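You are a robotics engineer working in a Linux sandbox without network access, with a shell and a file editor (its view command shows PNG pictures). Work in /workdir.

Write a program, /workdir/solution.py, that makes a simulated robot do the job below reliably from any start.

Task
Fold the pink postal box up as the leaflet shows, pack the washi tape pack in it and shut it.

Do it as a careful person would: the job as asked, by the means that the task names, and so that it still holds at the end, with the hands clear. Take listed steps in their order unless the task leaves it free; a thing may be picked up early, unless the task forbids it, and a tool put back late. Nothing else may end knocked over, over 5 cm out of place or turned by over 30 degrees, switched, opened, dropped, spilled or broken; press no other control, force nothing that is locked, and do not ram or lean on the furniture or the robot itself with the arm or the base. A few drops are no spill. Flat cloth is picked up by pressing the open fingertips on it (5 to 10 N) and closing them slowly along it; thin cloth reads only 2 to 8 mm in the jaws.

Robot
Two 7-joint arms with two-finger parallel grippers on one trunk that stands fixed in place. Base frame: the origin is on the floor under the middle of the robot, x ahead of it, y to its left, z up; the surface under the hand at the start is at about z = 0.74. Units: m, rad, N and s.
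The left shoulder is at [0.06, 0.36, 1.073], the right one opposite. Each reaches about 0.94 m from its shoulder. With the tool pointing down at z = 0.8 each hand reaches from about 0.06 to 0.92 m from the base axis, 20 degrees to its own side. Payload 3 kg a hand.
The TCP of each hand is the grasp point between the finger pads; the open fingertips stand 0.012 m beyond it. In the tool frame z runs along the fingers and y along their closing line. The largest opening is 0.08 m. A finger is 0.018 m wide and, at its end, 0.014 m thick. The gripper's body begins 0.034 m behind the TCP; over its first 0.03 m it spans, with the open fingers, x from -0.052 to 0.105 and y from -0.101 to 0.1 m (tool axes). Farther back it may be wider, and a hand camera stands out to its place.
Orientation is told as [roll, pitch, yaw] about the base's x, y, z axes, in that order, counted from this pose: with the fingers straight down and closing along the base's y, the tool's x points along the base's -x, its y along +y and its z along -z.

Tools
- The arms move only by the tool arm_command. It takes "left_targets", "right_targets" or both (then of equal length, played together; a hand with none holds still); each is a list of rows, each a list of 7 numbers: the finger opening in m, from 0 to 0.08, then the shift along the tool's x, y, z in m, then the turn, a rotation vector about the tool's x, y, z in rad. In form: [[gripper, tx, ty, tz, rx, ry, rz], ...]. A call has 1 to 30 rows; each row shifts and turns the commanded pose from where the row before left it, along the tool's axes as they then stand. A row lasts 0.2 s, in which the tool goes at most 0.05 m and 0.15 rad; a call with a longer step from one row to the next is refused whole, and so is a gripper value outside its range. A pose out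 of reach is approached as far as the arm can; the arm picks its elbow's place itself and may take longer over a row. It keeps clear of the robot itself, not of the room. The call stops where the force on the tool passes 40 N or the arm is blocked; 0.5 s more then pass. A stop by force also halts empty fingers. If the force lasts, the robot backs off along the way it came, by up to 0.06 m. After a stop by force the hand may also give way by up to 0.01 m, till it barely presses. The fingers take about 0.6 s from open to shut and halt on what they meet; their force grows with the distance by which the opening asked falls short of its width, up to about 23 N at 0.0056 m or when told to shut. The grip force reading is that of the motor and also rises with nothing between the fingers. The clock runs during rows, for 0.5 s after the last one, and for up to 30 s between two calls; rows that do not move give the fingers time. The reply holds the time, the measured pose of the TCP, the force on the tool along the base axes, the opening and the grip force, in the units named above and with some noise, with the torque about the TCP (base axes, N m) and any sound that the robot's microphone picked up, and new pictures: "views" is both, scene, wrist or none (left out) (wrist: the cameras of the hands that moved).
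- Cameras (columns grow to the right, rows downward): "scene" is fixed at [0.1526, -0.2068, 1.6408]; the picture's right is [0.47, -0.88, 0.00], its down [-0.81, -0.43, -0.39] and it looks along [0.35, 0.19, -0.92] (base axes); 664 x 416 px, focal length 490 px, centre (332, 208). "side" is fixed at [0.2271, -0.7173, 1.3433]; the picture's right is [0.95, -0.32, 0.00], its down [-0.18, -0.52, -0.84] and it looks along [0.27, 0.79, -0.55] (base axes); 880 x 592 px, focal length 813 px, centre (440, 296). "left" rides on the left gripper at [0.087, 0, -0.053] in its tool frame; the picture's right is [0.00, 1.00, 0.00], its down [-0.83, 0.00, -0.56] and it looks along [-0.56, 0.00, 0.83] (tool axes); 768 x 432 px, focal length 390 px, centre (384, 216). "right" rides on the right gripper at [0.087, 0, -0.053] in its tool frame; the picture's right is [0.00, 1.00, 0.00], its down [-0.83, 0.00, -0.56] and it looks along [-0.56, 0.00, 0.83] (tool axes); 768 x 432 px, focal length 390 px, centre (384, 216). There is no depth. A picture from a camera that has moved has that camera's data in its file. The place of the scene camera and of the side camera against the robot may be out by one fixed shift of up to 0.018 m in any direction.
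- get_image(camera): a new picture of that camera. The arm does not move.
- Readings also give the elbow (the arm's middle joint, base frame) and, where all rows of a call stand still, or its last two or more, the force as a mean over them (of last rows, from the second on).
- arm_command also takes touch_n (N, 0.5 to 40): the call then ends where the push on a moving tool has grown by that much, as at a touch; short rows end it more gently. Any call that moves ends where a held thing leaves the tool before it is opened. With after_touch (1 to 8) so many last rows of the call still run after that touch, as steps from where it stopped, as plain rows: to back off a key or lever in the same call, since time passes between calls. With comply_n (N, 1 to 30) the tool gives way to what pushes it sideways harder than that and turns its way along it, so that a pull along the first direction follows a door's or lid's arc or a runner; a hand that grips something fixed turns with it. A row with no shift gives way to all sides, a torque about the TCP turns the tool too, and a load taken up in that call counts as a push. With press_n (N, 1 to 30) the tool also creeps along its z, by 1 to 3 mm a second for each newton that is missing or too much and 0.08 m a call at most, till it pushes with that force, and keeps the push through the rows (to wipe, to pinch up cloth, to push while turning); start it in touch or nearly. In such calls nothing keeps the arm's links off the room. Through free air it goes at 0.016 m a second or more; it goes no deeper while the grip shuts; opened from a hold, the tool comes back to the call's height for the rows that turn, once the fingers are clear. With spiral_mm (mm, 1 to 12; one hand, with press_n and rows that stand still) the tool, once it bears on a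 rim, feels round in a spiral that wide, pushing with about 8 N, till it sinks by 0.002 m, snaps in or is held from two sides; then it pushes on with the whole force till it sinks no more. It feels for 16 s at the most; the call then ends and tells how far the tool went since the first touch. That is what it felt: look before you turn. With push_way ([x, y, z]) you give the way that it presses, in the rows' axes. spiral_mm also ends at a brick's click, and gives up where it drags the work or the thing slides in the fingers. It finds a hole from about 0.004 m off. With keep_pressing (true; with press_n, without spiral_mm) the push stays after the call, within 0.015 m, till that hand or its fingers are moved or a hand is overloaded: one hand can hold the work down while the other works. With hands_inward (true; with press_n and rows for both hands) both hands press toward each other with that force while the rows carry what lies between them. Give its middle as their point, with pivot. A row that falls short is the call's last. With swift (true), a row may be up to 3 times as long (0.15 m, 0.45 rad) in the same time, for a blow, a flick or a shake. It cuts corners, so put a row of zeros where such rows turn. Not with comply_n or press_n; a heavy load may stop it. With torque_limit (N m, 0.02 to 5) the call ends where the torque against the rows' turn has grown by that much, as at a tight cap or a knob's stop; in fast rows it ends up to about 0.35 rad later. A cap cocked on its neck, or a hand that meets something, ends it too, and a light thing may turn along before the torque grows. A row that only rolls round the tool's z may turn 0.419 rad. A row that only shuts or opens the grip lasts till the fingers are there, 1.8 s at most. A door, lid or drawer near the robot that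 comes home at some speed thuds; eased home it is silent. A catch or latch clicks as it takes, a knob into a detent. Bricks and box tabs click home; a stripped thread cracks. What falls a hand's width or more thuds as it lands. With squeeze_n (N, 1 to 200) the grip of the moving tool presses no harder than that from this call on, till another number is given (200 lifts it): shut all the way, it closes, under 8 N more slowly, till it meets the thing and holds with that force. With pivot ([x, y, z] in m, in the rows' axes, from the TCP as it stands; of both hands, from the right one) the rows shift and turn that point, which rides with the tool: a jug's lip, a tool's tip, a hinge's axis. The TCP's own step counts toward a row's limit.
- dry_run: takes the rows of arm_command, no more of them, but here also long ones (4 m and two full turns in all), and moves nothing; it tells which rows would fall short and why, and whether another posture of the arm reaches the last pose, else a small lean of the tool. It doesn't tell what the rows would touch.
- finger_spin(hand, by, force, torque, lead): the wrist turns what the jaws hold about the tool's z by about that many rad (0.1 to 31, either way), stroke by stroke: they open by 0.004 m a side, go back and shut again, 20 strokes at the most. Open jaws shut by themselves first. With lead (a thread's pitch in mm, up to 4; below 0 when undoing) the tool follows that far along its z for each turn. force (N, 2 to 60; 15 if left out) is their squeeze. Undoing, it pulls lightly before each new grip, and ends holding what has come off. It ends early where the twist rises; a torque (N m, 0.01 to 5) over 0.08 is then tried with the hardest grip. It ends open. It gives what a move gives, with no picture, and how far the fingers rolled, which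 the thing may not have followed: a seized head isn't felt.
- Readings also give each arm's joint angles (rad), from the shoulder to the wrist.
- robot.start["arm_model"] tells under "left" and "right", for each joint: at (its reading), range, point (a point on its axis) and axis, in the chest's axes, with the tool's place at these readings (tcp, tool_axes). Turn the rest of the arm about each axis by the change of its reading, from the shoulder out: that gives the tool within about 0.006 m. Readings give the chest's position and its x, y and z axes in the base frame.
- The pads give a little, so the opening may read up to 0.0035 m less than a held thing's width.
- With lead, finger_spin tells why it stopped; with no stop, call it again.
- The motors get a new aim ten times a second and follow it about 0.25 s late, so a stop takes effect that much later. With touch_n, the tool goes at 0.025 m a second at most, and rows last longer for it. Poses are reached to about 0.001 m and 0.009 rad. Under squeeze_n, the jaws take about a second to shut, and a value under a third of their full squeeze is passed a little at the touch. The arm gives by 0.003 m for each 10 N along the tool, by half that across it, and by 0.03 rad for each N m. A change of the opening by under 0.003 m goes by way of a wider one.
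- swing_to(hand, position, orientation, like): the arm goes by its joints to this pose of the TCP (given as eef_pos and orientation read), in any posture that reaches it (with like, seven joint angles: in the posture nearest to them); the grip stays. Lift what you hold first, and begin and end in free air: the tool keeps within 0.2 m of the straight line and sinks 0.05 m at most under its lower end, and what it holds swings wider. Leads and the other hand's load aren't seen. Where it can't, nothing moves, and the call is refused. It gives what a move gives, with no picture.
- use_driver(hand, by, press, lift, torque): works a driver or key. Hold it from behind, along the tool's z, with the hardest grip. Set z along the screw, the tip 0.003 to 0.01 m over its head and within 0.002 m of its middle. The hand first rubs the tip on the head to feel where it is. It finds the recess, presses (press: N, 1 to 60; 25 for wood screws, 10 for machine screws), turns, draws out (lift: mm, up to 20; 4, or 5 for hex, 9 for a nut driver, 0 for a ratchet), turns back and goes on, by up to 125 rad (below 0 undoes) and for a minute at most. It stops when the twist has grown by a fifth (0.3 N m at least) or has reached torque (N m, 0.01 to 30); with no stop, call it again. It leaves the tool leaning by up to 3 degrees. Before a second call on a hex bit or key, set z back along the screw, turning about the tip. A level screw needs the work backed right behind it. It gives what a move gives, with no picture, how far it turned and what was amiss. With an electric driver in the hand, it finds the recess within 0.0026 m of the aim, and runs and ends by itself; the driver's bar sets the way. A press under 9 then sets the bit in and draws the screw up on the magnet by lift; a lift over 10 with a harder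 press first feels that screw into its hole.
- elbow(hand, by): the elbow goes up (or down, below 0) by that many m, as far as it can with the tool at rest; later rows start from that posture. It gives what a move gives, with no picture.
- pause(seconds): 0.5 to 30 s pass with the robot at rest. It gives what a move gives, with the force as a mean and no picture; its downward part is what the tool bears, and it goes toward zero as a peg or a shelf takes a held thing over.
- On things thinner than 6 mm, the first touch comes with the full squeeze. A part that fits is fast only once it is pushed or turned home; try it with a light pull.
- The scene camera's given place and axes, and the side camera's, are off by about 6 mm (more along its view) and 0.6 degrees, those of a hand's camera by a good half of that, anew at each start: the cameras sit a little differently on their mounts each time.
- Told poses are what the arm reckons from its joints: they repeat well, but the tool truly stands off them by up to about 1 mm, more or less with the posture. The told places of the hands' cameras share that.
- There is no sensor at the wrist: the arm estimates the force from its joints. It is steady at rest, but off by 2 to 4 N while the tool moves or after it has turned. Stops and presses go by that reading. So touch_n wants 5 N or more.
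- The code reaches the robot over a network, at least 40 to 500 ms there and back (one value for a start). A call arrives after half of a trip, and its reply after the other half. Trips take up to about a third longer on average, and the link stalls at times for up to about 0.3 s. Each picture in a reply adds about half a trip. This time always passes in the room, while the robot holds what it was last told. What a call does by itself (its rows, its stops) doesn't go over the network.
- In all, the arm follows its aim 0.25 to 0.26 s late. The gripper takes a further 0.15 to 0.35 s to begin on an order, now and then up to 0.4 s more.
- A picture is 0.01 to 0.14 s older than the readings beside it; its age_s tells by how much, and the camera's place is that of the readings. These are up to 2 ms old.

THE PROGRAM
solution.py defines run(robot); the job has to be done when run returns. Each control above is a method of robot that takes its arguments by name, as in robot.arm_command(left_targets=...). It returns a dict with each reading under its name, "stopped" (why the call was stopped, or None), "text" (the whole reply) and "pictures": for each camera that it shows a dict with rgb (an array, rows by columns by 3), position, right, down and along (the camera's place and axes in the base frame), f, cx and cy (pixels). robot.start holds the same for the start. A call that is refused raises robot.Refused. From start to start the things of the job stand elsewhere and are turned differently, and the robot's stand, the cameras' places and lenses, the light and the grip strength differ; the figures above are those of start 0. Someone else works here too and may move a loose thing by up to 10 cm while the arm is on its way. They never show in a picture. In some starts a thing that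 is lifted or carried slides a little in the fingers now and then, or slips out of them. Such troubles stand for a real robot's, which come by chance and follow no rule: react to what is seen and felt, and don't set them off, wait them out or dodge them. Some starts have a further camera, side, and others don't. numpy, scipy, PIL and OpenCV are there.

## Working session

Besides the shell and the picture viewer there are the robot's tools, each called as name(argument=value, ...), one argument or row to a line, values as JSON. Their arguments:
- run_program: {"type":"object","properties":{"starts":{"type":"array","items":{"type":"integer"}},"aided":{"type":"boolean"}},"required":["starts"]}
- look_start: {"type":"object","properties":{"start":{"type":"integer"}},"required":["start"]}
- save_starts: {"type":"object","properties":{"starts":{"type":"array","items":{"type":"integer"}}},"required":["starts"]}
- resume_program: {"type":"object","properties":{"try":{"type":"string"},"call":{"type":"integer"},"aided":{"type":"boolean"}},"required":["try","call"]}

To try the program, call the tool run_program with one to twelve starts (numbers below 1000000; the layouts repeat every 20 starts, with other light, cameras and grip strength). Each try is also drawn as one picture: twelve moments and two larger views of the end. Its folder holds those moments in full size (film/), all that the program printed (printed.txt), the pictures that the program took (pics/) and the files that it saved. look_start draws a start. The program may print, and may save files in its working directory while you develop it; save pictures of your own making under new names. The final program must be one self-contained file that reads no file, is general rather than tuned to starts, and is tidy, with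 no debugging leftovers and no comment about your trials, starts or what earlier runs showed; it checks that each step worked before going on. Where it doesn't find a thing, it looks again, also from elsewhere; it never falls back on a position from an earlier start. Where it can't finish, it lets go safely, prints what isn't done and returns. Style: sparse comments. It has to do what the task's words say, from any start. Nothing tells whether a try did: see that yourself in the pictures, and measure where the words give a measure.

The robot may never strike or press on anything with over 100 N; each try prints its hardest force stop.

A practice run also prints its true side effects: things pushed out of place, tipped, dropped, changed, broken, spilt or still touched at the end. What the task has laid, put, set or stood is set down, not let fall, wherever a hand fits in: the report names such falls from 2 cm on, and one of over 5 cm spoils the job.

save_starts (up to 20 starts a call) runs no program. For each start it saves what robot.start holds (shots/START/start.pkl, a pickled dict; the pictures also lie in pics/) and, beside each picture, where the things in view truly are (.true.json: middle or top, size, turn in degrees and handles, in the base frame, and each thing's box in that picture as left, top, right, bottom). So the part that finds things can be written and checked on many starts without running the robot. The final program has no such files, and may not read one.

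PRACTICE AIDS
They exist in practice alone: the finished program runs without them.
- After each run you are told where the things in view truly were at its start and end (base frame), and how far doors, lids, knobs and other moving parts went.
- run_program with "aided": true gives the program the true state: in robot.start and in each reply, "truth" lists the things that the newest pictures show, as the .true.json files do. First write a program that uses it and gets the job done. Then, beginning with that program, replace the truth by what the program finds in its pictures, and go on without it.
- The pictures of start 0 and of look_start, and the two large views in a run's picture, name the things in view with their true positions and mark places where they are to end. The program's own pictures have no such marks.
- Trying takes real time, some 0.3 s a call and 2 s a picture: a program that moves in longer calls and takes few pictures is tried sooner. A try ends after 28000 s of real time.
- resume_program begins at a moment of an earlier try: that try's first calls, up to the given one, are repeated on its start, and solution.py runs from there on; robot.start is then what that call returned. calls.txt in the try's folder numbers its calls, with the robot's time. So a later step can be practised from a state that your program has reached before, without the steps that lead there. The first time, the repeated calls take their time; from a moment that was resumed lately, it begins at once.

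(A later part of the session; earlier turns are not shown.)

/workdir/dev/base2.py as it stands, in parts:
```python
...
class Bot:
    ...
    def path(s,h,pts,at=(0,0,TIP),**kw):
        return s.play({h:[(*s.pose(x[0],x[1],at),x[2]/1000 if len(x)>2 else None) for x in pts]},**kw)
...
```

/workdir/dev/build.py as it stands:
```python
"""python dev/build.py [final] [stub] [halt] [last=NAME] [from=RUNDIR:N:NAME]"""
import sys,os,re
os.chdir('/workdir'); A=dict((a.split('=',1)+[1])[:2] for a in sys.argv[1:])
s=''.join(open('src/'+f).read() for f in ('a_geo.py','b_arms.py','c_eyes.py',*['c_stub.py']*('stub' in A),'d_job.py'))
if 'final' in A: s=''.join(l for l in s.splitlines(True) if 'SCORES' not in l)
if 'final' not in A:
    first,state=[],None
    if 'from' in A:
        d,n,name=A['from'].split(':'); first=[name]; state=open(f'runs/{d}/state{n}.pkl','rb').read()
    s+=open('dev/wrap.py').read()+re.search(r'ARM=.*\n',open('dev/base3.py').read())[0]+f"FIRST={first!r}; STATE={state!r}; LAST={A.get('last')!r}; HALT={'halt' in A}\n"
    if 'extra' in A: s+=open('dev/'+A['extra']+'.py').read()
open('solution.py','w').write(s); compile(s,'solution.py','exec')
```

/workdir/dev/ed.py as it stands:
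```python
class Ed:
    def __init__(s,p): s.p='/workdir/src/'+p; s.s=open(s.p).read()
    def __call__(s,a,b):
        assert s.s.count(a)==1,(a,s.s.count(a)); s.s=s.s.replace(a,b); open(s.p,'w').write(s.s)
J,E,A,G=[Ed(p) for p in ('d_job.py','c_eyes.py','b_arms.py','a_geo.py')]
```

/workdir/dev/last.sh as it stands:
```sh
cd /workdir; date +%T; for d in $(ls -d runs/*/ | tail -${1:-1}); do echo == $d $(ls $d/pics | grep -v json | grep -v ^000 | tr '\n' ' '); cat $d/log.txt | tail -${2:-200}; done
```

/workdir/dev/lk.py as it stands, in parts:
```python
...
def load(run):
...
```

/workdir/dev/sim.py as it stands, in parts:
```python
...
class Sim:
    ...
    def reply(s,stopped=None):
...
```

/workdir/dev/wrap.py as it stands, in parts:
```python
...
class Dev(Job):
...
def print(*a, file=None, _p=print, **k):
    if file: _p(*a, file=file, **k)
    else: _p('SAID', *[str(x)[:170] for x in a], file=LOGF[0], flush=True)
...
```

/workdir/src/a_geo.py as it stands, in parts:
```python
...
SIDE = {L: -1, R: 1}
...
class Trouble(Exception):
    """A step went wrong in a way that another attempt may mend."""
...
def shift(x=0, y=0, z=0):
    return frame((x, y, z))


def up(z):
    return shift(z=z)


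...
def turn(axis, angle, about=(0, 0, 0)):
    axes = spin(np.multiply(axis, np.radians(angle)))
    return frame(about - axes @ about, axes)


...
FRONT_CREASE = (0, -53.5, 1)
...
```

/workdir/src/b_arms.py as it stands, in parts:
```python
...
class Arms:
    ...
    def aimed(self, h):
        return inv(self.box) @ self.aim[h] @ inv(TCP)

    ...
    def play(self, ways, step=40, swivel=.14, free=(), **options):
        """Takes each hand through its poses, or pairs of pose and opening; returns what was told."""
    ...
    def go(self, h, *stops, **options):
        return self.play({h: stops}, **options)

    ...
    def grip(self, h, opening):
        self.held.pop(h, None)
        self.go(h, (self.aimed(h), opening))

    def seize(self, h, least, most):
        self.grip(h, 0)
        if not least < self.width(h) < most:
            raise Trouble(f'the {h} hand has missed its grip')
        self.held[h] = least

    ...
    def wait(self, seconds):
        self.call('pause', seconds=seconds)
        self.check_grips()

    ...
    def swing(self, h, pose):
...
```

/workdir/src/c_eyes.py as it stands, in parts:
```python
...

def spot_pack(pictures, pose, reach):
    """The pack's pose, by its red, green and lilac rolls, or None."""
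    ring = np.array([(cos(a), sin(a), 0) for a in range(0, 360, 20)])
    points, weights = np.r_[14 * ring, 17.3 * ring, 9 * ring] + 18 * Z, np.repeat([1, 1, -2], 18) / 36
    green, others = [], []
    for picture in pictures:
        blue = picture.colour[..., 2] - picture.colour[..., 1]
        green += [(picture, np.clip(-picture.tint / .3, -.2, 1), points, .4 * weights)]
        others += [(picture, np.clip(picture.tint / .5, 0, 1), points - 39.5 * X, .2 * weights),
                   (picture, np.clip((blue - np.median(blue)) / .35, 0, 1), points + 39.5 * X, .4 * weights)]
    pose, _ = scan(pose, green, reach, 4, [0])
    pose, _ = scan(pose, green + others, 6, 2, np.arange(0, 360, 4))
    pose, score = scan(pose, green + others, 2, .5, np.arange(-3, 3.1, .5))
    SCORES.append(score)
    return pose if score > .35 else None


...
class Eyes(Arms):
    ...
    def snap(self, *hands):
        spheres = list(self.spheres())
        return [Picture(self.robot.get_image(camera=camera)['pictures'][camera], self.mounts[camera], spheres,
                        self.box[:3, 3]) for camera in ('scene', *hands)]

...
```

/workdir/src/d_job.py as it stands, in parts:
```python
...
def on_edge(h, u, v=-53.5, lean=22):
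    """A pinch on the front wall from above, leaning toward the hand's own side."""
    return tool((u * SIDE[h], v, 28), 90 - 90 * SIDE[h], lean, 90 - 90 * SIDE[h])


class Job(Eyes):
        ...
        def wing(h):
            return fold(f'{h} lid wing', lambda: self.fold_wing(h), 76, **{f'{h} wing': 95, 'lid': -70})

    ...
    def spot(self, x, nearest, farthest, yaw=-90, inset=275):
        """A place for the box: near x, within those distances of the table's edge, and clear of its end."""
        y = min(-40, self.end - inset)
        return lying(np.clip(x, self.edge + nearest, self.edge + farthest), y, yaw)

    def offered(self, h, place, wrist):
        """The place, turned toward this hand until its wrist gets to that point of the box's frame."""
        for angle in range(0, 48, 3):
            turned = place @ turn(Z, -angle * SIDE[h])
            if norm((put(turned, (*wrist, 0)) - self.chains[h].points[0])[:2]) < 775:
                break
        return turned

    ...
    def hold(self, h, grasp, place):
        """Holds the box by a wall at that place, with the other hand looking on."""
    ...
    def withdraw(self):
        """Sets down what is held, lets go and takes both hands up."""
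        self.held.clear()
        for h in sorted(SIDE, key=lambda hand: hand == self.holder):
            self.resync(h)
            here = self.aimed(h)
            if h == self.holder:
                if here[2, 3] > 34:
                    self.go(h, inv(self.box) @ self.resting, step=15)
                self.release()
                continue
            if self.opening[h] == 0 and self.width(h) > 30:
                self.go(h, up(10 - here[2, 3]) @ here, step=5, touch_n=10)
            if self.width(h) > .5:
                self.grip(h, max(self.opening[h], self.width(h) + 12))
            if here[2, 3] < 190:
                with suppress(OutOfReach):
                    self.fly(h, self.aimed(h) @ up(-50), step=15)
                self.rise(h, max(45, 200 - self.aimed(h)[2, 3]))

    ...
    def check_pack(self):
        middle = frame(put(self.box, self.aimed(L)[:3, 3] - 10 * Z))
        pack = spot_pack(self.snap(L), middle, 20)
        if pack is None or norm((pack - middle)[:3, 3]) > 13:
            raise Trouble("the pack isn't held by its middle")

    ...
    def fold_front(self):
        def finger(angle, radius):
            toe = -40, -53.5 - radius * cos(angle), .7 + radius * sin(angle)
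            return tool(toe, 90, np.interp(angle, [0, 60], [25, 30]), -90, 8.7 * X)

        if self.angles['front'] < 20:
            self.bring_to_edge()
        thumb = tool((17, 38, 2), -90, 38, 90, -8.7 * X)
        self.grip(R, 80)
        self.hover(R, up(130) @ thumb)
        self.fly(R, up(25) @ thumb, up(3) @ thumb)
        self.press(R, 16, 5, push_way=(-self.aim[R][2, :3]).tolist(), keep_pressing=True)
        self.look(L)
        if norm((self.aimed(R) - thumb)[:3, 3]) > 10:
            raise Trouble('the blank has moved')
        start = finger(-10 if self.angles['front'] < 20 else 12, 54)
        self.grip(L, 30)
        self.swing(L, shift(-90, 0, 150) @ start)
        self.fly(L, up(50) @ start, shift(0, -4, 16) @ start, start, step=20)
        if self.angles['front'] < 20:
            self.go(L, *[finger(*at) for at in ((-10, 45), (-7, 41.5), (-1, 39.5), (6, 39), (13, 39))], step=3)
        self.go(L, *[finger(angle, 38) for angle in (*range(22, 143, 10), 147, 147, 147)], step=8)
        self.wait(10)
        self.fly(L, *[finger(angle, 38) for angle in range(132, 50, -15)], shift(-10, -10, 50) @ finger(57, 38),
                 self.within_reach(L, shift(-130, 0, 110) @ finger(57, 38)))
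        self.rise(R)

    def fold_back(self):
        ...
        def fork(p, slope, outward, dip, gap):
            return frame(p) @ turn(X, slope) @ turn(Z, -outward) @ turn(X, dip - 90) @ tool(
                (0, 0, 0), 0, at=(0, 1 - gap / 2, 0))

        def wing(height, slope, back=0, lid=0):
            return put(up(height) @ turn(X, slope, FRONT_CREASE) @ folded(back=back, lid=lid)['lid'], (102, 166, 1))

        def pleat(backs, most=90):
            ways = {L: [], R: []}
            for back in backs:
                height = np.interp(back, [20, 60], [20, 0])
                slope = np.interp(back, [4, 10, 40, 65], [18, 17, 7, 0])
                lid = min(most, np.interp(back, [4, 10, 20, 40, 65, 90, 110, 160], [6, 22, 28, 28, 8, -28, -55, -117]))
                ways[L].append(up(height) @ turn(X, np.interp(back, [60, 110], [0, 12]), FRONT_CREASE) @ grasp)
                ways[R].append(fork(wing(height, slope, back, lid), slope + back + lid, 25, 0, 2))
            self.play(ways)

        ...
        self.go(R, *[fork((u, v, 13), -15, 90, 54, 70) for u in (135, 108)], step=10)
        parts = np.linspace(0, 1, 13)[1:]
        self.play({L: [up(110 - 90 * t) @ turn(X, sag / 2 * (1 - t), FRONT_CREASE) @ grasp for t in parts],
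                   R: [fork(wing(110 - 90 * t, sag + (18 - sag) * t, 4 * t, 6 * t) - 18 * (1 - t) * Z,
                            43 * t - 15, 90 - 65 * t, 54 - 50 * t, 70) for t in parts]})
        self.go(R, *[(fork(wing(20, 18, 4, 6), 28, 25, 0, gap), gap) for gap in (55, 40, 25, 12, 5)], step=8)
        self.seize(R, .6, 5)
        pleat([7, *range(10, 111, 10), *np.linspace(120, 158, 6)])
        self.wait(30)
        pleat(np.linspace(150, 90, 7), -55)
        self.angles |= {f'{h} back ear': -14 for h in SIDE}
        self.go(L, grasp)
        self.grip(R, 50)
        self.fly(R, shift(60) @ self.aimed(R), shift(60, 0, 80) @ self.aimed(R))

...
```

```bash
cd /workdir && for r in 078_start38 080_start78 080_start41 071_start11 071_start3 065_start5; do echo $r $(ls runs/$r/pics | grep side.png); done; grep -B3 -A2 "fold_front.*limit" runs/080_start41/log.txt | cut -c1-170; cat dev/mont.py; grep -h -A3 "fold_front+11" runs/0[78]*/log.txt | grep "fold_front+11" | cut -c1-90 | tail -22
```

```text
078_start38 000_side.png 034_side.png 168_side.png 380_side.png 406_side.png 431_side.png 457_side.png 483_side.png
080_start78 000_side.png 127_side.png
080_start41 000_side.png 094_side.png 129_side.png 158_side.png 187_side.png 213_side.png 239_side.png 265_side.png
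071_start11 000_side.png 028_side.png 098_side.png 124_side.png 430_side.png 448_side.png 465_side.png
071_start3 000_side.png 213_side.png
065_start5 000_side.png 083_side.png
  76:122 fold_front+16 l[-184 24 235] e[0.0 -0.4 0.0] F[2 1 4] g29.9 |[2 1 1] 1/0
  77:124 fold_front+17 swing_to |[2 1 1] 1/0
  78:126 fold_front+18 l[-39.3 -114.4 -12.8] e[0.7 0.2 -0.4] F[2 3 7] g29.9 |[2 1 1] 1/0
  79:128 fold_front+20 l[-39.9 -103.5 -8.1] e[0.1 -4.2 -13.7] F[2 4 7] g29.9 |[1 4 1] -0/0 front=2 !!stopped in row 7 (right hand): the force on the tool passed its limit
TROUBLE stopped in row 7 (right hand): the force on the tool passed its limit at 40 N (the readings are from after the stop); the commanded pose is now the me
SAID folding the front wall: stopped in row 7 (right hand): the force on the tool passed its limit at 40 N (the readings are from after the stop); the commanded pose is n
--
  107:165 fold_front+20 l[-41 -101 5] e[-0.8 -2.1 -0.3] F[1 -2 4] g29.9 |[0 2 3] -0/2 back=2 front=14
  108:169 fold_front+21 l[-40 -29 19] e[-0.1 0.1 2.1] F[3 1 11] g30.2 |[0 2 1] -0/0 lfe=-11 back=0 rfe=-11 front=144
  109:180 fold_front+22 pause l[-40 -29 19] e[-0.1 0.3 1.8] F[5 1 10] g30.2 r[16 34 7] e[-0.3 2.8 -0.1] F[-1 -1 16] g80.0 |[0 2 1] -0/0 lfe=-13 rfe=-13
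  110:183 fold_front+23 l[-164 -84 134] e[5.6 -2.6 -4.0] F[6 4 8] g29.9 |[1 2 1] -0/0 lfe=-1 rfe=-1 front=86 !!stopped in row 12 (right hand): the force on the tool passe
TROUBLE stopped in row 12 (right hand): the force on the tool passed its limit at 40 N (the readings are from after the stop); the commanded pose is now the m
SAID folding the front wall: stopped in row 12 (right hand): the force on the tool passed its limit at 40 N (the readings are from after the stop); the commanded pose is 
import sys
from PIL import Image, ImageDraw
def mont(files,out,cols=2,rot=False,scale=1.0):
    ims=[Image.open(f).convert('RGB') for f in files]
    ims=[im.rotate(180) if rot and ('left' in f or 'right' in f) else im for im,f in zip(ims,files)]
    ims=[im.resize((int(im.width*scale),int(im.height*scale))) for im in ims]
    w=max(i.width for i in ims);h=max(i.height for i in ims)
    W=Image.new('RGB',(w*cols,h*((len(ims)+cols-1)//cols)))
    for i,im in enumerate(ims):
        ImageDraw.Draw(im).text((3,3),files[i].split('/')[-1],fill=(255,255,0))
        W.paste(im,((i%cols)*w,(i//cols)*h))
    W.save(out)
if __name__=='__main__':
    mont(sys.argv[4:],'/workdir/pics/'+sys.argv[1]+'.png',int(sys.argv[2]),True,float(sys.argv[3]))
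  104:168 fold_front+11 r[11 32 7] e[0.3 0.2 -2.7] F[2 -4 15] g79.6 |[0 0 1] 0/0
  181:274 fold_front+11 r[11 31 7] e[0.6 0.3 -2.8] F[2 -1 15] g79.9 |[0 0 1] 0/0
  209:306 fold_front+11 r[11 31 7] e[0.4 -0.1 -3.6] F[2 0 18] g79.9 |[0 0 1] 0/0
  86:135 fold_front+11 r[10 31 7] e[0.5 -0.3 -3.3] F[-1 -4 16] g79.4 |[0 1 1] 0/0
  91:137 fold_front+11 r[10 32 7] e[-0.3 0.4 -2.5] F[1 -4 14] g79.9 |[0 1 1] 0/0
  70:126 fold_front+11 r[10 31 7] e[0.1 0.2 -3.0] F[1 -3 15] g79.9 |[-1 0 1] -0/0
  89:162 fold_front+11 r[11 31 7] e[0.3 0.2 -3.0] F[1 -3 15] g79.3 |[0 0 1] -0/0
  144:203 fold_front+11 r[11 31 7] e[0.3 0.3 -3.2] F[2 -9 17] g79.7 |[-2 -2 1] 0/0
  172:235 fold_front+11 r[10 32 7] e[-0.1 0.8 -3.4] F[3 -5 16] g79.9 |[-2 -2 1] -1/0
  126:187 fold_front+11 r[9 30 7] e[-0.5 -0.1 -3.2] F[3 -5 16] g79.9 |[-1 1 1] -0/0
  159:275 fold_front+11 r[17 31 7] e[0.0 0.0 -3.0] F[1 -5 15] g79.6 |[-1 0 1] -0/0
  98:150 fold_front+11 r[17 31 7] e[0.0 0.2 -3.1] F[2 -4 14] g80.0 |[-1 0 1] -1/0
  97:164 fold_front+11 r[16 31 7] e[0.0 0.0 -2.7] F[3 -4 15] g80.0 |[0 0 1] 0/0
  101:154 fold_front+11 r[17 31 7] e[0.1 0.2 -3.4] F[3 -5 17] g80.0 |[0 -1 1] -0/0
  73:119 fold_front+11 r[16 30 7] e[0.0 0.1 -3.4] F[0 -6 18] g80.0 |[1 1 1] -1/0
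  101:155 fold_front+11 r[16 31 7] e[-0.2 0.3 -3.0] F[1 -5 16] g80.0 |[1 1 1] -0/0
  88:139 fold_front+11 r[17 31 7] e[-0.2 0.1 -3.5] F[1 -2 16] g79.8 |[-1 -1 1] 0/0
  94:153 fold_front+11 r[17 31 7] e[-0.1 0.3 -3.8] F[-1 -1 14] g79.8 |[-2 -1 1] -0/0
  71:124 fold_front+11 r[16 32 7] e[-0.2 0.5 -3.2] F[2 -5 16] g80.0 |[0 0 1] 0/0
  113:182 fold_front+11 r[18 31 7] e[0.4 0.1 -3.1] F[1 -2 16] g80.0 |[-1 0 1] -0/0
  103:170 fold_front+11 r[17 32 7] e[0.0 0.4 -3.7] F[5 -6 17] g79.9 |[0 1 1] -0/0
  131:205 fold_front+11 r[17 31 7] e[0.1 0.3 -3.6] F[5 -7 16] g79.9 |[0 1 1] 0/0
```

```bash
cd /workdir && grep -A42 "STEP packing" runs/080_start54/log.txt | grep -v "view+\|SAID\|release\|rise" | cut -c1-150; python - <<'E'
import pickle
for l in pickle.load(open('/workdir/runs/080_start54/looks.pkl','rb')):
    if 285<l['n']<345 and l['by']!='look': p=l['T']['washi tape pack']; print(l['n'],l['by'],p['centre'],p['yaw'],p['tilt'])
E
```

```text
STEP packing the washi tape 269 {'box': [430.0, -38.6, -89.4], 'edge': 325, 'end': 279, 'holder': 'right', 'locked': {'left', 'right'}}
  271 PACK 0.65
  273 LOOK 0.97 moved[0.1 -0.1 0.0] ERR[-0.3 0.9 -0.4]
  277:564 lift_pack+5 l[-182 33 234] e[0.2 -0.1 -0.3] F[0 -1 0] g75.4 |[0 -1 1] 0/0
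  278:567 lift_pack+6 swing_to |[0 -1 1] 0/0
  280 PACK 0.96
  281:570 lift_pack+11 l[-264 239 10] e[0.6 0.5 -0.2] F[0 0 -1] g75.4 |[0 -1 1] 0/0
  282:572 lift_pack+12 l[-264 238 10] e[0.2 0.0 -0.3] F[0 0 -1] g43.0 |[0 -1 1] 0/0
  285:577 pack_tape+9 l[-200 -1 22] e[0.1 0.3 -1.6] F[1 -1 -1] g43.0 |[0 -1 1] 0/0
  287 PACK 0.55
  287 LOOK 0.98 moved[-0.1 -0.6 0.1] ERR[-0.5 0.3 -0.3]
TROUBLE the pack isn't held by its middle
  291:581 withdraw+12 l[-199 0 11] e[0.8 0.0 0.8] F[-1 0 0] g43.0 |[0 0 1] 0/0
  292:582 withdraw+14 l[-199 0 11] e[0.7 0.0 0.6] F[-1 0 0] g55.0 |[0 0 1] 0/0
  293:584 withdraw+17 l[-199 0 61] e[0.2 -0.2 0.7] F[-1 0 1] g55.0 |[0 0 1] 0/0
  295:587 withdraw+14 r[185 30 235] e[0.0 0.0 0.1] F[-2 2 -2] g41.8 |[0 0 1] 0/0
  299 PACK 0.35
  299 LOOK 0.98 moved[0.2 -0.1 0.0] ERR[-0.2 0.2 -0.3]
  301 PACK 0.49
  302:597 hover+3 swing_to |[0 0 1] 0/0
  305 LOOK 0.99 moved[-0.3 0.5 0.0] ERR[-0.6 0.7 -0.3]
  306:600 hold+6 r[55 -53 28] e[-0.4 0.1 0.0] F[0 3 0] g39.9 |[1 -1 1] 0/0
  307:602 hold+7 r[55 -53 28] e[0.1 0.2 0.2] F[0 4 0] g1.9 |[1 0 1] 0/0
  308:604 carry+4 r[81 -54 29] e[0.1 0.3 0.7] F[-1 2 2] g1.9 |[27 0 1] -1/0
  310 LOOK 0.97 moved[0.2 1.3 0.0] ERR[0.1 1.5 0.0]
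  314:615 lift_pack+5 l[-212 26 235] e[-0.1 -0.2 -0.2] F[0 -1 1] g75.2 |[0 -1 1] -0/0
  315:617 lift_pack+6 swing_to |[0 -1 1] -0/0
  317 PACK 0.81
  318:620 lift_pack+11 l[-226 -3 20] e[-0.8 1.0 10.0] F[-1 -3 2] g75.0 |[0 -1 1] -0/0 !!stopped in row 6 (left hand): the force on the tool passed its
TROUBLE stopped in row 6 (left hand): the force on the tool passed its limit at 40 N (the readings are from after the stop); the commanded pose is now
  320:622 withdraw+14 l[-227 -3 20] e[-0.1 -0.2 0.1] F[0 -1 0] g80.0 |[0 -1 1] -0/0
  321:623 withdraw+17 l[-227 -3 70] e[-0.2 0.0 -0.4] F[-1 0 -1] g80.0 |[0 -1 1] -0/0
289 check_pack [0.427, 0.161, 0.763] -89.0 0
301 find_pack [0.427, 0.161, 0.75] -89.0 0
317 find_pack [0.427, 0.161, 0.75] -89.0 0
329 find_pack [0.504, 0.126, 0.75] -89.0 0
```

```bash
cd /workdir && ls runs/080_start54/pics | grep "side.png"; python dev/lk.py 080_start54 4 .42 284 289 317 329; grep -A12 "  321:623" runs/080_start54/log.txt | cut -c1-130; grep "^318 \|^317 \|^319 " runs/080_start54/calls.txt
```

```text
000_side.png
317_side.png
346_side.png
  321:623 withdraw+17 l[-227 -3 70] e[-0.2 0.0 -0.4] F[-1 0 -1] g80.0 |[0 -1 1] -0/0
  322:625 rise+3 l[-227 -3 201] e[-0.2 0.1 0.5] F[0 -1 -1] g80.0 |[0 -1 1] -0/0
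  323:627 withdraw+14 r[185 30 235] e[-0.1 -0.2 0.2] F[-2 3 -1] g41.8 |[0 -1 1] -0/0
  324:628 view+11 swing_to |[0 -1 1] -0/0
  327 LOOK 0.99 moved[0.0 -0.3 -0.1] ERR[0.0 0.3 -0.1]
SAID packing the washi tape: not done yet
  329 PACK 0.55
  330:637 hover+3 swing_to |[0 0 1] 0/0
  333 LOOK 0.99 moved[-0.4 0.3 -0.1] ERR[-0.4 0.6 -0.2]
  334:640 hold+6 r[55 -55 28] e[0.1 -1.1 -0.1] F[-1 2 0] g39.9 |[0 -1 1] 0/0
  335:642 hold+7 r[55 -54 28] e[0.1 0.0 0.4] F[-2 2 1] g1.9 |[0 -1 1] 0/0
  336:644 carry+4 r[91 -56 28] e[0.6 -0.5 0.1] F[-1 2 1] g1.9 |[36 -2 1] 0/0
  337:645 view+11 swing_to |[1 -1 1] 0/0
317 617.4 s get_image
318 620.1 s arm_command
319 620.4 s get_image
```

View /workdir/pics/m1.png

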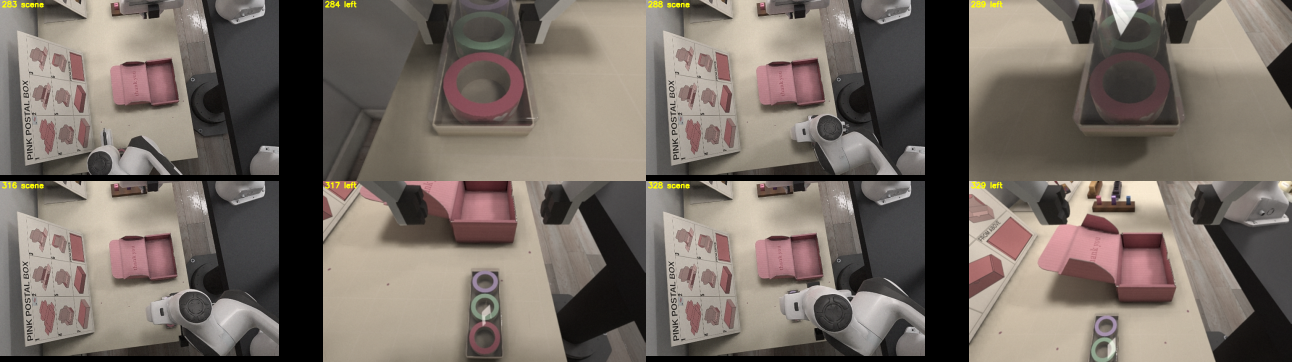

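```bash
cd /workdir && python - <<'EOF'
import sys; sys.path.insert(0,'dev')
from ed import *
E("def spot_pack(pictures, pose, reach):","def spot_pack(pictures, pose, reach, least=.35):")
E("return pose if score > .35 else None","return pose if score > least else None")
J("spot_pack(self.snap(L), middle, 20)","spot_pack(self.snap(L), middle, 20, .15)")
J("((-10, 45), (-7, 41.5), (-1, 39.5), (6, 39), (13, 39))","((-10, 45), (-5, 42.5), (3, 40.5), (13, 39.5))")
J("self.go(h, inv(self.box) @ self.resting, step=15)","self.go(h, inv(self.box) @ self.resting, step=15, touch_n=15)")
a=J.s.index("        def pleat(backs, most=90):"); b=J.s.index("        self.wait(30)\n        pleat(")
J(J.s[a:b],'''        def pleat(backs, most=90, **options):
            ways = {L: [], R: []}
            for back in backs:
                height = np.interp(back, [20, 60], [20, 0])
                slope = np.interp(back, [4, 10, 40, 65], [18, 17, 7, 0])
                lid = min(most, np.interp(back, [4, 10, 20, 40, 65, 90, 110, 160], [6, 22, 28, 28, 8, -28, -55, -117]))
                ways[L].append(up(height) @ turn(X, np.interp(back, [60, 110], [0, 12]), FRONT_CREASE) @ grasp)
                ways[R].append(fork(wing(height, slope, back, lid), slope + back + lid, 25, 0, 2))
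            self.play(ways, **options)

        def stage(t):
            """The blank's height and slope and the angles of its back wall and lid, as the fork comes up."""
            back, lid = self.angles['back'], self.angles['lid']
            if back < 8:
                return (1 - t) * np.array([110, -21.4, 0, 0]) + t * np.array([20, 18, 4, 6])
            more = max(45 - back, 8)
            return np.array([20 * t, 0, back + more * t, lid + max(0, 35 - back - more - lid) * t])

        def holding(t):
            return up(stage(t)[0]) @ turn(X, stage(0)[1] / 2 * (1 - t), FRONT_CREASE) @ grasp

        def lifting(t, gap=70):
            u, v, z = wing(*stage(t))
            slope = max(-15, stage(t)[1:].sum())
            return fork((u, v, max(12, z - 18 * (1 - t))), slope, 90 - 65 * t, 54 * (1 - t), gap), gap

        self.hold(L, on_edge(L, -18, lean=11), self.offered(R, self.spot(370, 80, 140, -92), (195, 345)))
        grasp, under = self.aimed(L), lifting(0)[0]
        self.swing(R, shift(38, 0, 170 - under[2, 3]) @ under)
        self.play({L: [holding(0)], R: [(shift(38, 0, 47) @ under, 70)]}, free=[R])
        self.go(R, shift(33) @ under, shift(6) @ under, step=10)
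        parts = np.linspace(0, 1, 13)[1:]
        self.play({L: [holding(t) for t in parts], R: [lifting(t) for t in parts]})
        self.go(R, *[lifting(1, gap) for gap in (55, 40, 25, 12, 5)], step=8)
        self.seize(R, .6, 5)
        reached = stage(1)[2]
        upright = max(60, reached)
        pleat([back for back in (7, *range(10, 60, 10)) if back > reached] + [upright], touch_n=20)
        if self.reply['stopped']:
            # The wall has slid down in the fingers: take it afresh.
            self.grip(L, 7)
            pleat([upright])
            self.seize(L, .8, 10)
        pleat([*np.linspace(upright, 110, 6)[1:], *np.linspace(120, 158, 6)])
''')
EOF
python dev/build.py from=080_start41:122:"folding the back" last="folding the right back"; grep -n "STEP" runs/080_start41/log.txt | cut -c1-60
```

```text
1:STEP finding the box and the pack 0 {'box': [0.0, 0.0, 0.0
10:STEP moving the pack aside 18 {'box': [485.8, -122.1, -96
24:STEP folding the front wall 35 {'box': [485.8, -122.1, -9
96:STEP folding the back wall 122 {'box': [411.9, -143.4, -9
```

resume_program(
  try="080_start41",
  call=122,
  aided=true,
)

```text
start 41: the program ran to its end; ended at 316 s after 47 calls; force stops 2, the hardest at 40 N; side effects: post box front is still touched; picture: runs/081_start41/film.png
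truly, at the start (base frame, m): pink postal box middle [0.486, -0.123, 0.741], turned -97.0 degrees; washi tape pack middle [0.45, 0.088, 0.751], turned 9.0 degrees; pink postal box inside top [0.49, -0.124, 0.742], turned -97.0 degrees; pink postal box left inner wall middle [0.506, 0.043, 0.741], turned to -0.0 degrees (shut 90.0, open 0.0); pink postal box left wall top middle [0.503, 0.017, 0.741], turned to -0.0 degrees (shut 90.0, open 0.0); pink postal box right lid wing middle [0.629, -0.241, 0.741], turned to 0.0 degrees (shut 90.0, open 0.0); pink postal box right back ear middle [0.548, -0.243, 0.741], turned to 0.0 degrees (shut 90.0, open 0.0); pink postal box left outer wall middle [0.499, -0.009, 0.741], turned to -0.0 degrees (shut 90.0, open 0.0); pink postal box right inner wall middle [0.466, -0.289, 0.741], turned to 0.0 degrees (shut 90.0, open 0.0); pink postal box left back ear middle [0.574, -0.021, 0.741], turned to 0.0 degrees (shut 90.0, open 0.0); pink postal box right wall top middle [0.469, -0.264, 0.741], turned to 0.0 degrees (shut 90.0, open 0.0); pink postal box right outer wall middle [0.472, -0.237, 0.741], turned to -0.0 degrees (shut 90.0, open 0.0); letter peg middle [0.58, -0.55, 0.767], turned -90.0 degrees; pink postal box left front ear middle [0.424, -0.004, 0.741], turned to -0.0 degrees (shut 90.0, open 0.0); letter peg middle [0.525, -0.55, 0.767], turned -90.0 degrees; pink postal box left lid wing middle [0.653, -0.042, 0.741], turned to 0.0 degrees (shut 90.0, open 0.0)
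truly, at the end (base frame, m): pink postal box middle [0.429, -0.145, 0.741], turned -70.0 degrees; washi tape pack middle [0.664, 0.078, 0.75], turned 0.0 degrees; pink postal box inside top [0.433, -0.144, 0.742], turned -70.0 degrees; pink postal box left front ear middle [0.341, -0.059, 0.763], turned to -0.5 degrees (shut 90.0, open 0.0); pink postal box front wall middle [0.379, -0.164, 0.765], turned to 90.2 degrees (shut 90.0, open 0.0); pink postal box left outer wall middle [0.39, -0.037, 0.741], turned to 0.1 degrees (shut 90.0, open 0.0); pink postal box left wall top middle [0.381, -0.013, 0.741], turned to -0.0 degrees (shut 90.0, open 0.0); pink postal box left back ear middle [0.448, -0.02, 0.762], turned to -1.0 degrees (shut 90.0, open 0.0); pink postal box left inner wall middle [0.372, 0.012, 0.741], turned to -0.0 degrees (shut 90.0, open 0.0); pink postal box back wall middle [0.486, -0.125, 0.764], turned to 72.8 degrees (shut 90.0, open 0.0); pink postal box right front ear middle [0.417, -0.268, 0.763], turned to -0.5 degrees (shut 90.0, open 0.0); pink postal box right back ear middle [0.496, -0.218, 0.769], turned to 84.3 degrees (shut 90.0, open 0.0); pink postal box left lid wing middle [0.509, -0.01, 0.798], turned to 0.1 degrees (shut 90.0, open 0.0); pink postal box lid middle [0.541, -0.105, 0.798], turned to -60.8 degrees (shut 90.0, open 0.0); pink postal box right outer wall middle [0.469, -0.253, 0.741], turned to 0.1 degrees (shut 90.0, open 0.0); pink postal box right wall top middle [0.478, -0.278, 0.741], turned to -0.0 degrees (shut 90.0, open 0.0)
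truly, parts that move: pink postal box left inner wall turns from 90 (shut) to 0 (open) degrees: -0 at the start, -0 to -0 on the way, -0 at the end; pink postal box left wall top turns from 90 (shut) to 0 (open) degrees: -0 at the start, -0 to -0 on the way, -0 at the end; pink postal box right lid wing turns from 90 (shut) to 0 (open) degrees: 0 at the start, -4 to 1.8 on the way, -0.6 at the end; pink postal box right back ear turns from 90 (shut) to 0 (open) degrees: 0 at the start, -14.6 to 149.9 on the way, 84.3 at the end; pink postal box left outer wall turns from 90 (shut) to 0 (open) degrees: -0 at the start, -0 to 0.5 on the way, 0.1 at the end; pink postal box right inner wall turns from 90 (shut) to 0 (open) degrees: 0 at the start, 0 to 0 on the way, 0 at the end; pink postal box left back ear turns from 90 (shut) to 0 (open) degrees: 0 at the start, -14.6 to 0.2 on the way, -1 at the end; pink postal box right wall top turns from 90 (shut) to 0 (open) degrees: 0 at the start, 0 to 0 on the way, -0 at the end
```

```bash
cd /workdir && sh dev/last.sh 1 | grep -v "view+\|SAID" | head -42 | cut -c1-200
```

```text
05:31:52
== runs/081_start41/ 148_right.png 151_scene.png 152_left.png 153_right.png 156_scene.png 157_right.png 178_scene.png 179_right.png 183_scene.png 184_left.png 185_right.png 190_scene.png 191_right.png
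STEP folding the back wall 122 {'box': [411.9, -143.4, -90.8], 'edge': 324, 'end': 131, 'holder': None, 'locked': set()}
  123:203 hover+3 swing_to |[1 0 1] -0/0 front=86
  126 LOOK 1.00 moved[0.2 -0.1 0.1] ERR[-0.4 -0.2 0.2]
  127:206 hold+6 l[17 -53 28] e[-1.1 0.2 0.0] F[3 1 4] g40.0 |[0 0 1] -0/0
  128:208 hold+7 l[17 -53 28] e[-0.5 0.0 -0.1] F[2 1 4] g1.7 |[0 1 1] -0/0 front=90
  130 LOOK 0.98 moved[-0.1 0.5 0.0] front=89 ERR[-0.5 -0.7 0.3]
  131:212 fold_back+37 swing_to |[0 1 1] -0/0
  132:213 fold_back+38 l[17 -49 138] e[-0.5 -0.1 0.2] F[2 -1 2] g1.2 r[113 156 79] e[0.1 0.4 0.0] F[-2 2 0] g69.9 |[1 -5 79] -0/19 front=81
  133:216 fold_back+39 r[80 157 32] e[-0.7 0.9 0.2] F[-2 0 -1] g69.9 |[0 -5 79] 1/19
  134:219 fold_back+41 l[17 -54 48] e[0.2 -0.2 -0.3] F[1 3 2] g1.2 r[103 135 133] e[0.5 1.5 0.7] F[-4 2 1] g69.9 |[1 -3 28] 1/24 back=2 front=112
  135:220 fold_back+42 r[102 150 104] e[-0.5 0.6 -0.1] F[-4 0 2] g4.9 |[1 -3 28] 1/24
  136:222 fold_back+43 r[102 150 104] e[-0.4 0.6 0.0] F[-4 0 1] g1.7 |[1 -3 28] 1/24
  137:226 pleat+8 l[17 -53 43] e[-0.1 0.8 15.1] F[-2 -1 1] g1.2 r[102 104 122] e[0.5 9.1 14.3] F[2 4 0] g1.7 |[2 -1 12] 1/12 lid=33 back=30 front=103 !!stopped in row 10 (left hand): the force on the 
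  138:227 fold_back+49 l[17 -54 43] e[-0.3 -0.5 -0.1] F[-1 1 0] g6.4 |[1 -4 13] 1/13 back=28
  139:228 pleat+8 l[18 -55 30] e[0.3 -1.3 2.1] F[0 0 9] g7.5 r[101 95 108] e[-0.6 -0.3 0.8] F[1 5 -1] g1.7 |[-1 -14 7] -0/6 back=33 front=116
  140:234 fold_back+51 l[18 -55 30] e[0.3 -1.0 1.7] F[-2 -1 7] g7.5 |[-1 -14 7] -0/6
  141:237 pleat+8 l[17 -61 31] e[0.1 -1.4 3.4] F[-5 -2 12] g8.7 r[102 53 67] e[-0.2 -2.6 3.8] F[2 1 11] g2.9 |[-1 -16 1] -1/0 rw=-4 rbe=-4 lbe=-4 lid=-108 back=144 front=102
  142:267 fold_back+53 pause l[18 -61 31] e[0.8 -1.6 3.6] F[-3 -1 12] g8.1 r[102 52 66] e[-0.2 -3.7 2.7] F[0 -1 8] g2.6 |[-1 -15 1] -0/0 rbe=-15 lbe=-15 lid=-111 back=148
  143:270 pleat+8 l[18 -58 30] e[0.5 -0.8 2.6] F[-1 -1 8] g7.8 r[102 104 86] e[-0.4 -2.7 -0.4] F[4 1 1] g1.7 |[-1 -14 1] -0/0 rw=-1 rbe=-1 lbe=-1 lid=-46 back=79
  144:271 fold_back+56 l[17 -54 30] e[0.0 -0.4 1.5] F[-1 -1 5] g7.5 |[-2 -12 1] -1/0 front=108
  145:273 fold_back+57 r[101 104 85] e[-0.5 -2.0 -0.9] F[-1 1 0] g49.9 |[-2 -12 1] -0/0 lid=-58
  146:274 fold_back+58 r[162 106 166] e[-0.5 0.0 -0.3] F[2 2 0] g49.9 |[-2 -12 1] -0/0
  149 LOOK 0.95 moved[-2.5 -11.4 -1.1] front=107 back=80 lid=-58 rbe=-2 ERR[-0.1 1.0 -0.8] lbe=-14(-1)
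STEP folding the right back ear in 149 {'box': [401.0, -140.9, -91.8], 'edge': 324, 'end': 131, 'holder': 'left', 'locked': set()}
  150:282 release+3 l[21 -43 29] e[0.6 -0.6 1.2] F[-2 1 2] g29.6 |[0 11 1] 1/0 lid=-60 back=77 front=86
  151:284 rise+3 l[20 -43 158] e[-0.5 -1.1 -0.5] F[-1 0 1] g29.6 |[0 11 1] 1/0
  152:285 hover+3 swing_to |[0 11 1] 1/0
  155 LOOK 0.96 moved[-0.5 10.1 1.1] front=86 back=76 ERR[-0.3 -0.9 0.3] lbe=-14(-1)
  156:288 hold+6 l[-55 -54 28] e[0.3 0.0 0.5] F[-1 1 -1] g39.7 |[0 1 1] -0/0
  157:290 hold+7 l[-55 -54 29] e[0.1 0.0 0.3] F[-2 0 0] g1.7 |[0 0 1] -0/0 front=90
  158:292 carry+4 l[-28 -51 29] e[1.0 -0.9 0.3] F[-2 0 2] g1.7 |[5 18 1] 21/0
  161 LOOK 0.91 moved[-0.2 -0.7 0.0] front=90 ERR[-0.8 -0.5 0.0] lbe=-14(-1)
  162:299 fold_ear+13 swing_to |[0 0 1] -0/0
  163:301 fold_ear+14 r[173 98 75] e[-0.3 -0.3 -0.4] F[2 1 -1] g0.0 |[0 0 1] -0/0
  164:305 fold_ear+15 r[65 26 17] e[-0.7 0.1 0.1] F[2 0 -1] g0.0 |[0 0 1] -0/0 rbe=150
  165:308 fold_ear+16 pause l[-54 -53 29] e[0.3 -0.5 0.3] F[-2 1 2] g1.7 r[65 26 17] e[-0.6 0.0 0.1] F[3 0 0] g0.0 |[1 1 1] -0/0 rbe=148 back=73
  166:311 fold_ear+17 r[150 38 148] e[0.2 -0.4 -0.5] F[3 0 -3] g0.0 |[0 0 1] -0/0 rbe=84
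  169 LOOK 0.93 moved[-0.1 -0.4 0.1] rbe=85 ERR[-0.5 0.0 0.1] lbe=-14(-1)
```

```bash
cd /workdir && grep -h "fold_back+23" runs/07[5-9]*/log.txt runs/080*/log.txt | awk '{print $12, $(NF-5),$(NF-4),$(NF-3),$(NF-2),$(NF-1),$NF}' | tr '\n' ';'; python - <<'EOF'
import sys; sys.path.insert(0,'dev')
from ed import *
J("""            # The wall has slid down in the fingers: take it afresh.
            self.grip(L, 7)
            pleat([upright])
            self.seize(L, .8, 10)
""","""            # The wall has slid down in the fingers: a light grip lets it slide back.
            self.go(L, self.aimed(L), squeeze_n=8)
            try:
                pleat([upright])
            finally:
                self.go(L, self.aimed(L), squeeze_n=200)
""")
J("""        self.angles |= {f'{h} back ear': -14 for h in SIDE}
""","")
EOF
python dev/build.py from=080_start41:122:"folding the back" last="folding the back"
```

```text
g1.8 g69.8 |[0 -4 91] 0/22 front=79;g1.8 g69.8 |[-1 -4 91] 0/22 front=78;g1.8 g69.8 |[-1 -4 91] 0/22 front=79;g1.8 g69.8 |[0 -5 91] 0/22 front=78;g1.8 g69.8 |[-1 -4 91] 0/22 front=79;g1.9 g69.9 |[0 -4 91] -0/22 front=79;g1.8 g69.4 |[0 -6 91] 0/23 front=77;g1.9 g70.1 |[0 -6 91] -0/22 front=79;g1.8 g70.0 |[0 -4 92] -0/22 front=78;g1.7 g69.7 |[1 -5 91] 0/22 front=79;g1.6 g70.0 |[0 -6 92] -0/22 front=78;g1.7 g69.9 |[0 -4 92] 1/22 front=78;g1.8 g70.0 |[1 -4 91] 0/22 front=79;g1.2 g69.9 |[0 -5 80] -0/20 front=81;g1.7 g69.9 |[0 -14 77] 0/41 front=60;g1.7 g69.9 |[1 -16 72] -0/45 front=55;g1.7 g69.9 |[0 -16 73] 0/46 front=55;g1.7 g70.5 |[1 -17 72] 0/46 front=55;g1.6 g69.9 |[-1 -4 91] 0/22 front=78;g1.7 g69.7 |[-1 -4 91] -0/22 front=78;g1.7 g69.9 |[-1 -5 91] 0/22 front=79;g1.6 g69.9 |[0 -4 91] -0/22 front=79;g1.7 g69.6 |[-1 -5 91] 1/22 front=79;
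```

resume_program(
  try="080_start41",
  call=122,
  aided=true,
)

```text
start 41: the program ran to its end; ended at 271 s after 24 calls; force stops 0; side effects: post box front is still touched; picture: runs/082_start41/film.png
truly, at the start (base frame, m): pink postal box middle [0.486, -0.123, 0.741], turned -97.0 degrees; washi tape pack middle [0.45, 0.088, 0.751], turned 9.0 degrees; pink postal box inside top [0.49, -0.124, 0.742], turned -97.0 degrees; pink postal box left inner wall middle [0.506, 0.043, 0.741], turned to -0.0 degrees (shut 90.0, open 0.0); pink postal box left wall top middle [0.503, 0.017, 0.741], turned to -0.0 degrees (shut 90.0, open 0.0); pink postal box right lid wing middle [0.629, -0.241, 0.741], turned to 0.0 degrees (shut 90.0, open 0.0); pink postal box right back ear middle [0.548, -0.243, 0.741], turned to 0.0 degrees (shut 90.0, open 0.0); pink postal box left outer wall middle [0.499, -0.009, 0.741], turned to -0.0 degrees (shut 90.0, open 0.0); pink postal box right inner wall middle [0.466, -0.289, 0.741], turned to 0.0 degrees (shut 90.0, open 0.0); pink postal box left back ear middle [0.574, -0.021, 0.741], turned to 0.0 degrees (shut 90.0, open 0.0); pink postal box right wall top middle [0.469, -0.264, 0.741], turned to 0.0 degrees (shut 90.0, open 0.0); pink postal box right outer wall middle [0.472, -0.237, 0.741], turned to -0.0 degrees (shut 90.0, open 0.0); letter peg middle [0.58, -0.55, 0.767], turned -90.0 degrees; pink postal box left front ear middle [0.424, -0.004, 0.741], turned to -0.0 degrees (shut 90.0, open 0.0); letter peg middle [0.525, -0.55, 0.767], turned -90.0 degrees; pink postal box left lid wing middle [0.653, -0.042, 0.741], turned to 0.0 degrees (shut 90.0, open 0.0)
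truly, at the end (base frame, m): pink postal box middle [0.413, -0.144, 0.741], turned -91.0 degrees; washi tape pack middle [0.664, 0.078, 0.75], turned 0.0 degrees; pink postal box inside top [0.417, -0.144, 0.742], turned -91.0 degrees; pink postal box front wall middle [0.359, -0.143, 0.765], turned to 89.6 degrees (shut 90.0, open 0.0); pink postal box right front ear middle [0.357, -0.255, 0.764], turned to -0.5 degrees (shut 90.0, open 0.0); pink postal box back wall middle [0.47, -0.145, 0.765], turned to 82.1 degrees (shut 90.0, open 0.0); pink postal box right outer wall middle [0.411, -0.259, 0.741], turned to 0.2 degrees (shut 90.0, open 0.0); pink postal box left front ear middle [0.361, -0.032, 0.764], turned to -0.5 degrees (shut 90.0, open 0.0); pink postal box right wall top middle [0.411, -0.286, 0.741], turned to -0.0 degrees (shut 90.0, open 0.0); pink postal box left outer wall middle [0.415, -0.029, 0.741], turned to 0.1 degrees (shut 90.0, open 0.0); pink postal box right back ear middle [0.473, -0.256, 0.762], turned to -13.9 degrees (shut 90.0, open 0.0); pink postal box lid middle [0.521, -0.146, 0.809], turned to -58.4 degrees (shut 90.0, open 0.0); pink postal box right inner wall middle [0.41, -0.311, 0.741], turned to 0.0 degrees (shut 90.0, open 0.0); pink postal box left wall top middle [0.415, -0.003, 0.741], turned to 0.5 degrees (shut 90.0, open 0.0); pink postal box left back ear middle [0.477, -0.034, 0.762], turned to -13.9 degrees (shut 90.0, open 0.0); pink postal box right lid wing middle [0.522, -0.246, 0.81], turned to -0.1 degrees (shut 90.0, open 0.0)
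truly, parts that move: pink postal box left inner wall turns from 90 (shut) to 0 (open) degrees: -0 at the start, -0 to -0 on the way, -0 at the end; pink postal box left wall top turns from 90 (shut) to 0 (open) degrees: -0 at the start, -0 to 0.5 on the way, 0.5 at the end; pink postal box right lid wing turns from 90 (shut) to 0 (open) degrees: 0 at the start, -1.2 to 1.6 on the way, -0.1 at the end; pink postal box right back ear turns from 90 (shut) to 0 (open) degrees: 0 at the start, -29.1 to 0.4 on the way, -13.9 at the end; pink postal box left outer wall turns from 90 (shut) to 0 (open) degrees: -0 at the start, -0.6 to 0.2 on the way, 0.1 at the end; pink postal box right inner wall turns from 90 (shut) to 0 (open) degrees: 0 at the start, 0 to 0 on the way, 0 at the end; pink postal box left back ear turns from 90 (shut) to 0 (open) degrees: 0 at the start, -29.1 to 0.2 on the way, -13.9 at the end; pink postal box right wall top turns from 90 (shut) to 0 (open) degrees: 0 at the start, 0 to 0 on the way, -0 at the end
```

```bash
cd /workdir && sh dev/last.sh 1 | grep -v "view+\|SAID" | sed -n 10,32p | cut -c1-200
```

```text
  132:213 fold_back+38 l[17 -49 138] e[-0.2 -0.5 0.7] F[2 0 3] g1.7 r[113 156 79] e[0.2 0.3 -0.3] F[-2 1 -1] g69.9 |[1 -4 92] -0/22 front=78
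  133:216 fold_back+39 r[81 156 32] e[0.2 0.3 0.1] F[-1 0 -1] g69.9 |[1 -4 91] -0/22
  134:219 fold_back+41 l[18 -53 48] e[0.2 0.3 0.3] F[0 1 4] g1.7 r[102 134 133] e[0.4 0.4 0.2] F[-4 0 2] g69.9 |[2 -3 40] -0/20 back=2 front=110
  135:221 fold_back+42 r[102 149 104] e[-0.1 0.4 0.2] F[-6 0 -1] g4.9 |[2 -2 40] -0/20
  136:222 fold_back+43 r[102 149 104] e[0.0 0.3 0.2] F[-4 0 0] g1.7 |[2 -2 39] -0/19 lid=5
  137:226 pleat+8 l[17 -55 28] e[-0.1 -1.8 0.1] F[-2 -4 2] g1.7 r[102 97 109] e[0.4 2.1 1.1] F[3 5 3] g1.7 |[2 -2 6] -0/5 lid=26 back=44 front=96
  138:229 pleat+8 l[17 -60 27] e[-0.1 -0.5 0.2] F[-2 -3 -1] g1.7 r[102 60 69] e[0.4 3.7 5.4] F[3 8 15] g1.7 |[2 0 1] -0/0 rbe=-7 lbe=-7 lid=-106 back=147 front=78
  139:260 fold_back+55 pause l[17 -59 27] e[-0.2 -0.2 0.0] F[-2 -1 1] g1.7 r[102 57 66] e[0.4 1.0 2.4] F[2 2 7] g1.7 |[2 0 1] -0/0 rbe=-29 lbe=-29 lid=-110 back=153
  140:262 pleat+8 l[17 -57 28] e[0.1 0.0 0.3] F[-1 0 1] g1.7 r[103 106 86] e[0.7 -0.3 0.0] F[1 0 0] g1.7 |[2 1 1] -0/0 rbe=-14 lid=-54 back=89 front=82
  141:263 fold_back+57 l[18 -54 28] e[0.2 0.0 0.4] F[-1 -1 -1] g1.7 |[2 1 2] -0/0 front=90
  142:265 fold_back+58 r[102 107 86] e[0.0 0.2 -0.2] F[1 1 2] g50.2 |[2 1 1] -0/0 lid=-57 back=84
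  143:267 fold_back+59 r[163 106 166] e[0.9 0.1 0.0] F[1 1 1] g50.2 |[1 1 1] -0/0 lbe=-14
  146 LOOK 0.88 moved[0.4 0.7 -0.4] back=82 lid=-58 ERR[-0.2 -0.3 0.0] rbe=1(-14) lbe=-0(-14)
```

```bash
cd /workdir && cat > dev/x3.py <<'E'
FLAG = {'slide': 1, 'fail': 1}
_hold, _aimed, _play = Dev.hold, Dev.aimed, Dev.play
def hold(s, h, grasp, place):
    _hold(s, h, up(12 * FLAG['slide']) @ grasp, place)
def aimed(s, h):
    if sys._getframe(1).f_code.co_name == 'fold_back' and FLAG['slide']:
        FLAG['slide'] = 0
        return up(-12) @ _aimed(s, h)
    return _aimed(s, h)
def play(s, ways, **k):
    out = _play(s, ways, **k)
    if k.get('squeeze_n') == 200 and FLAG['fail']:
        FLAG['fail'] = 0
        raise Trouble('test')
    return out
Dev.hold, Dev.aimed, Dev.play = hold, aimed, play
E
python dev/build.py from=080_start41:122:"folding the back" last="folding the back" extra=x3
```

```text
(no output)
```

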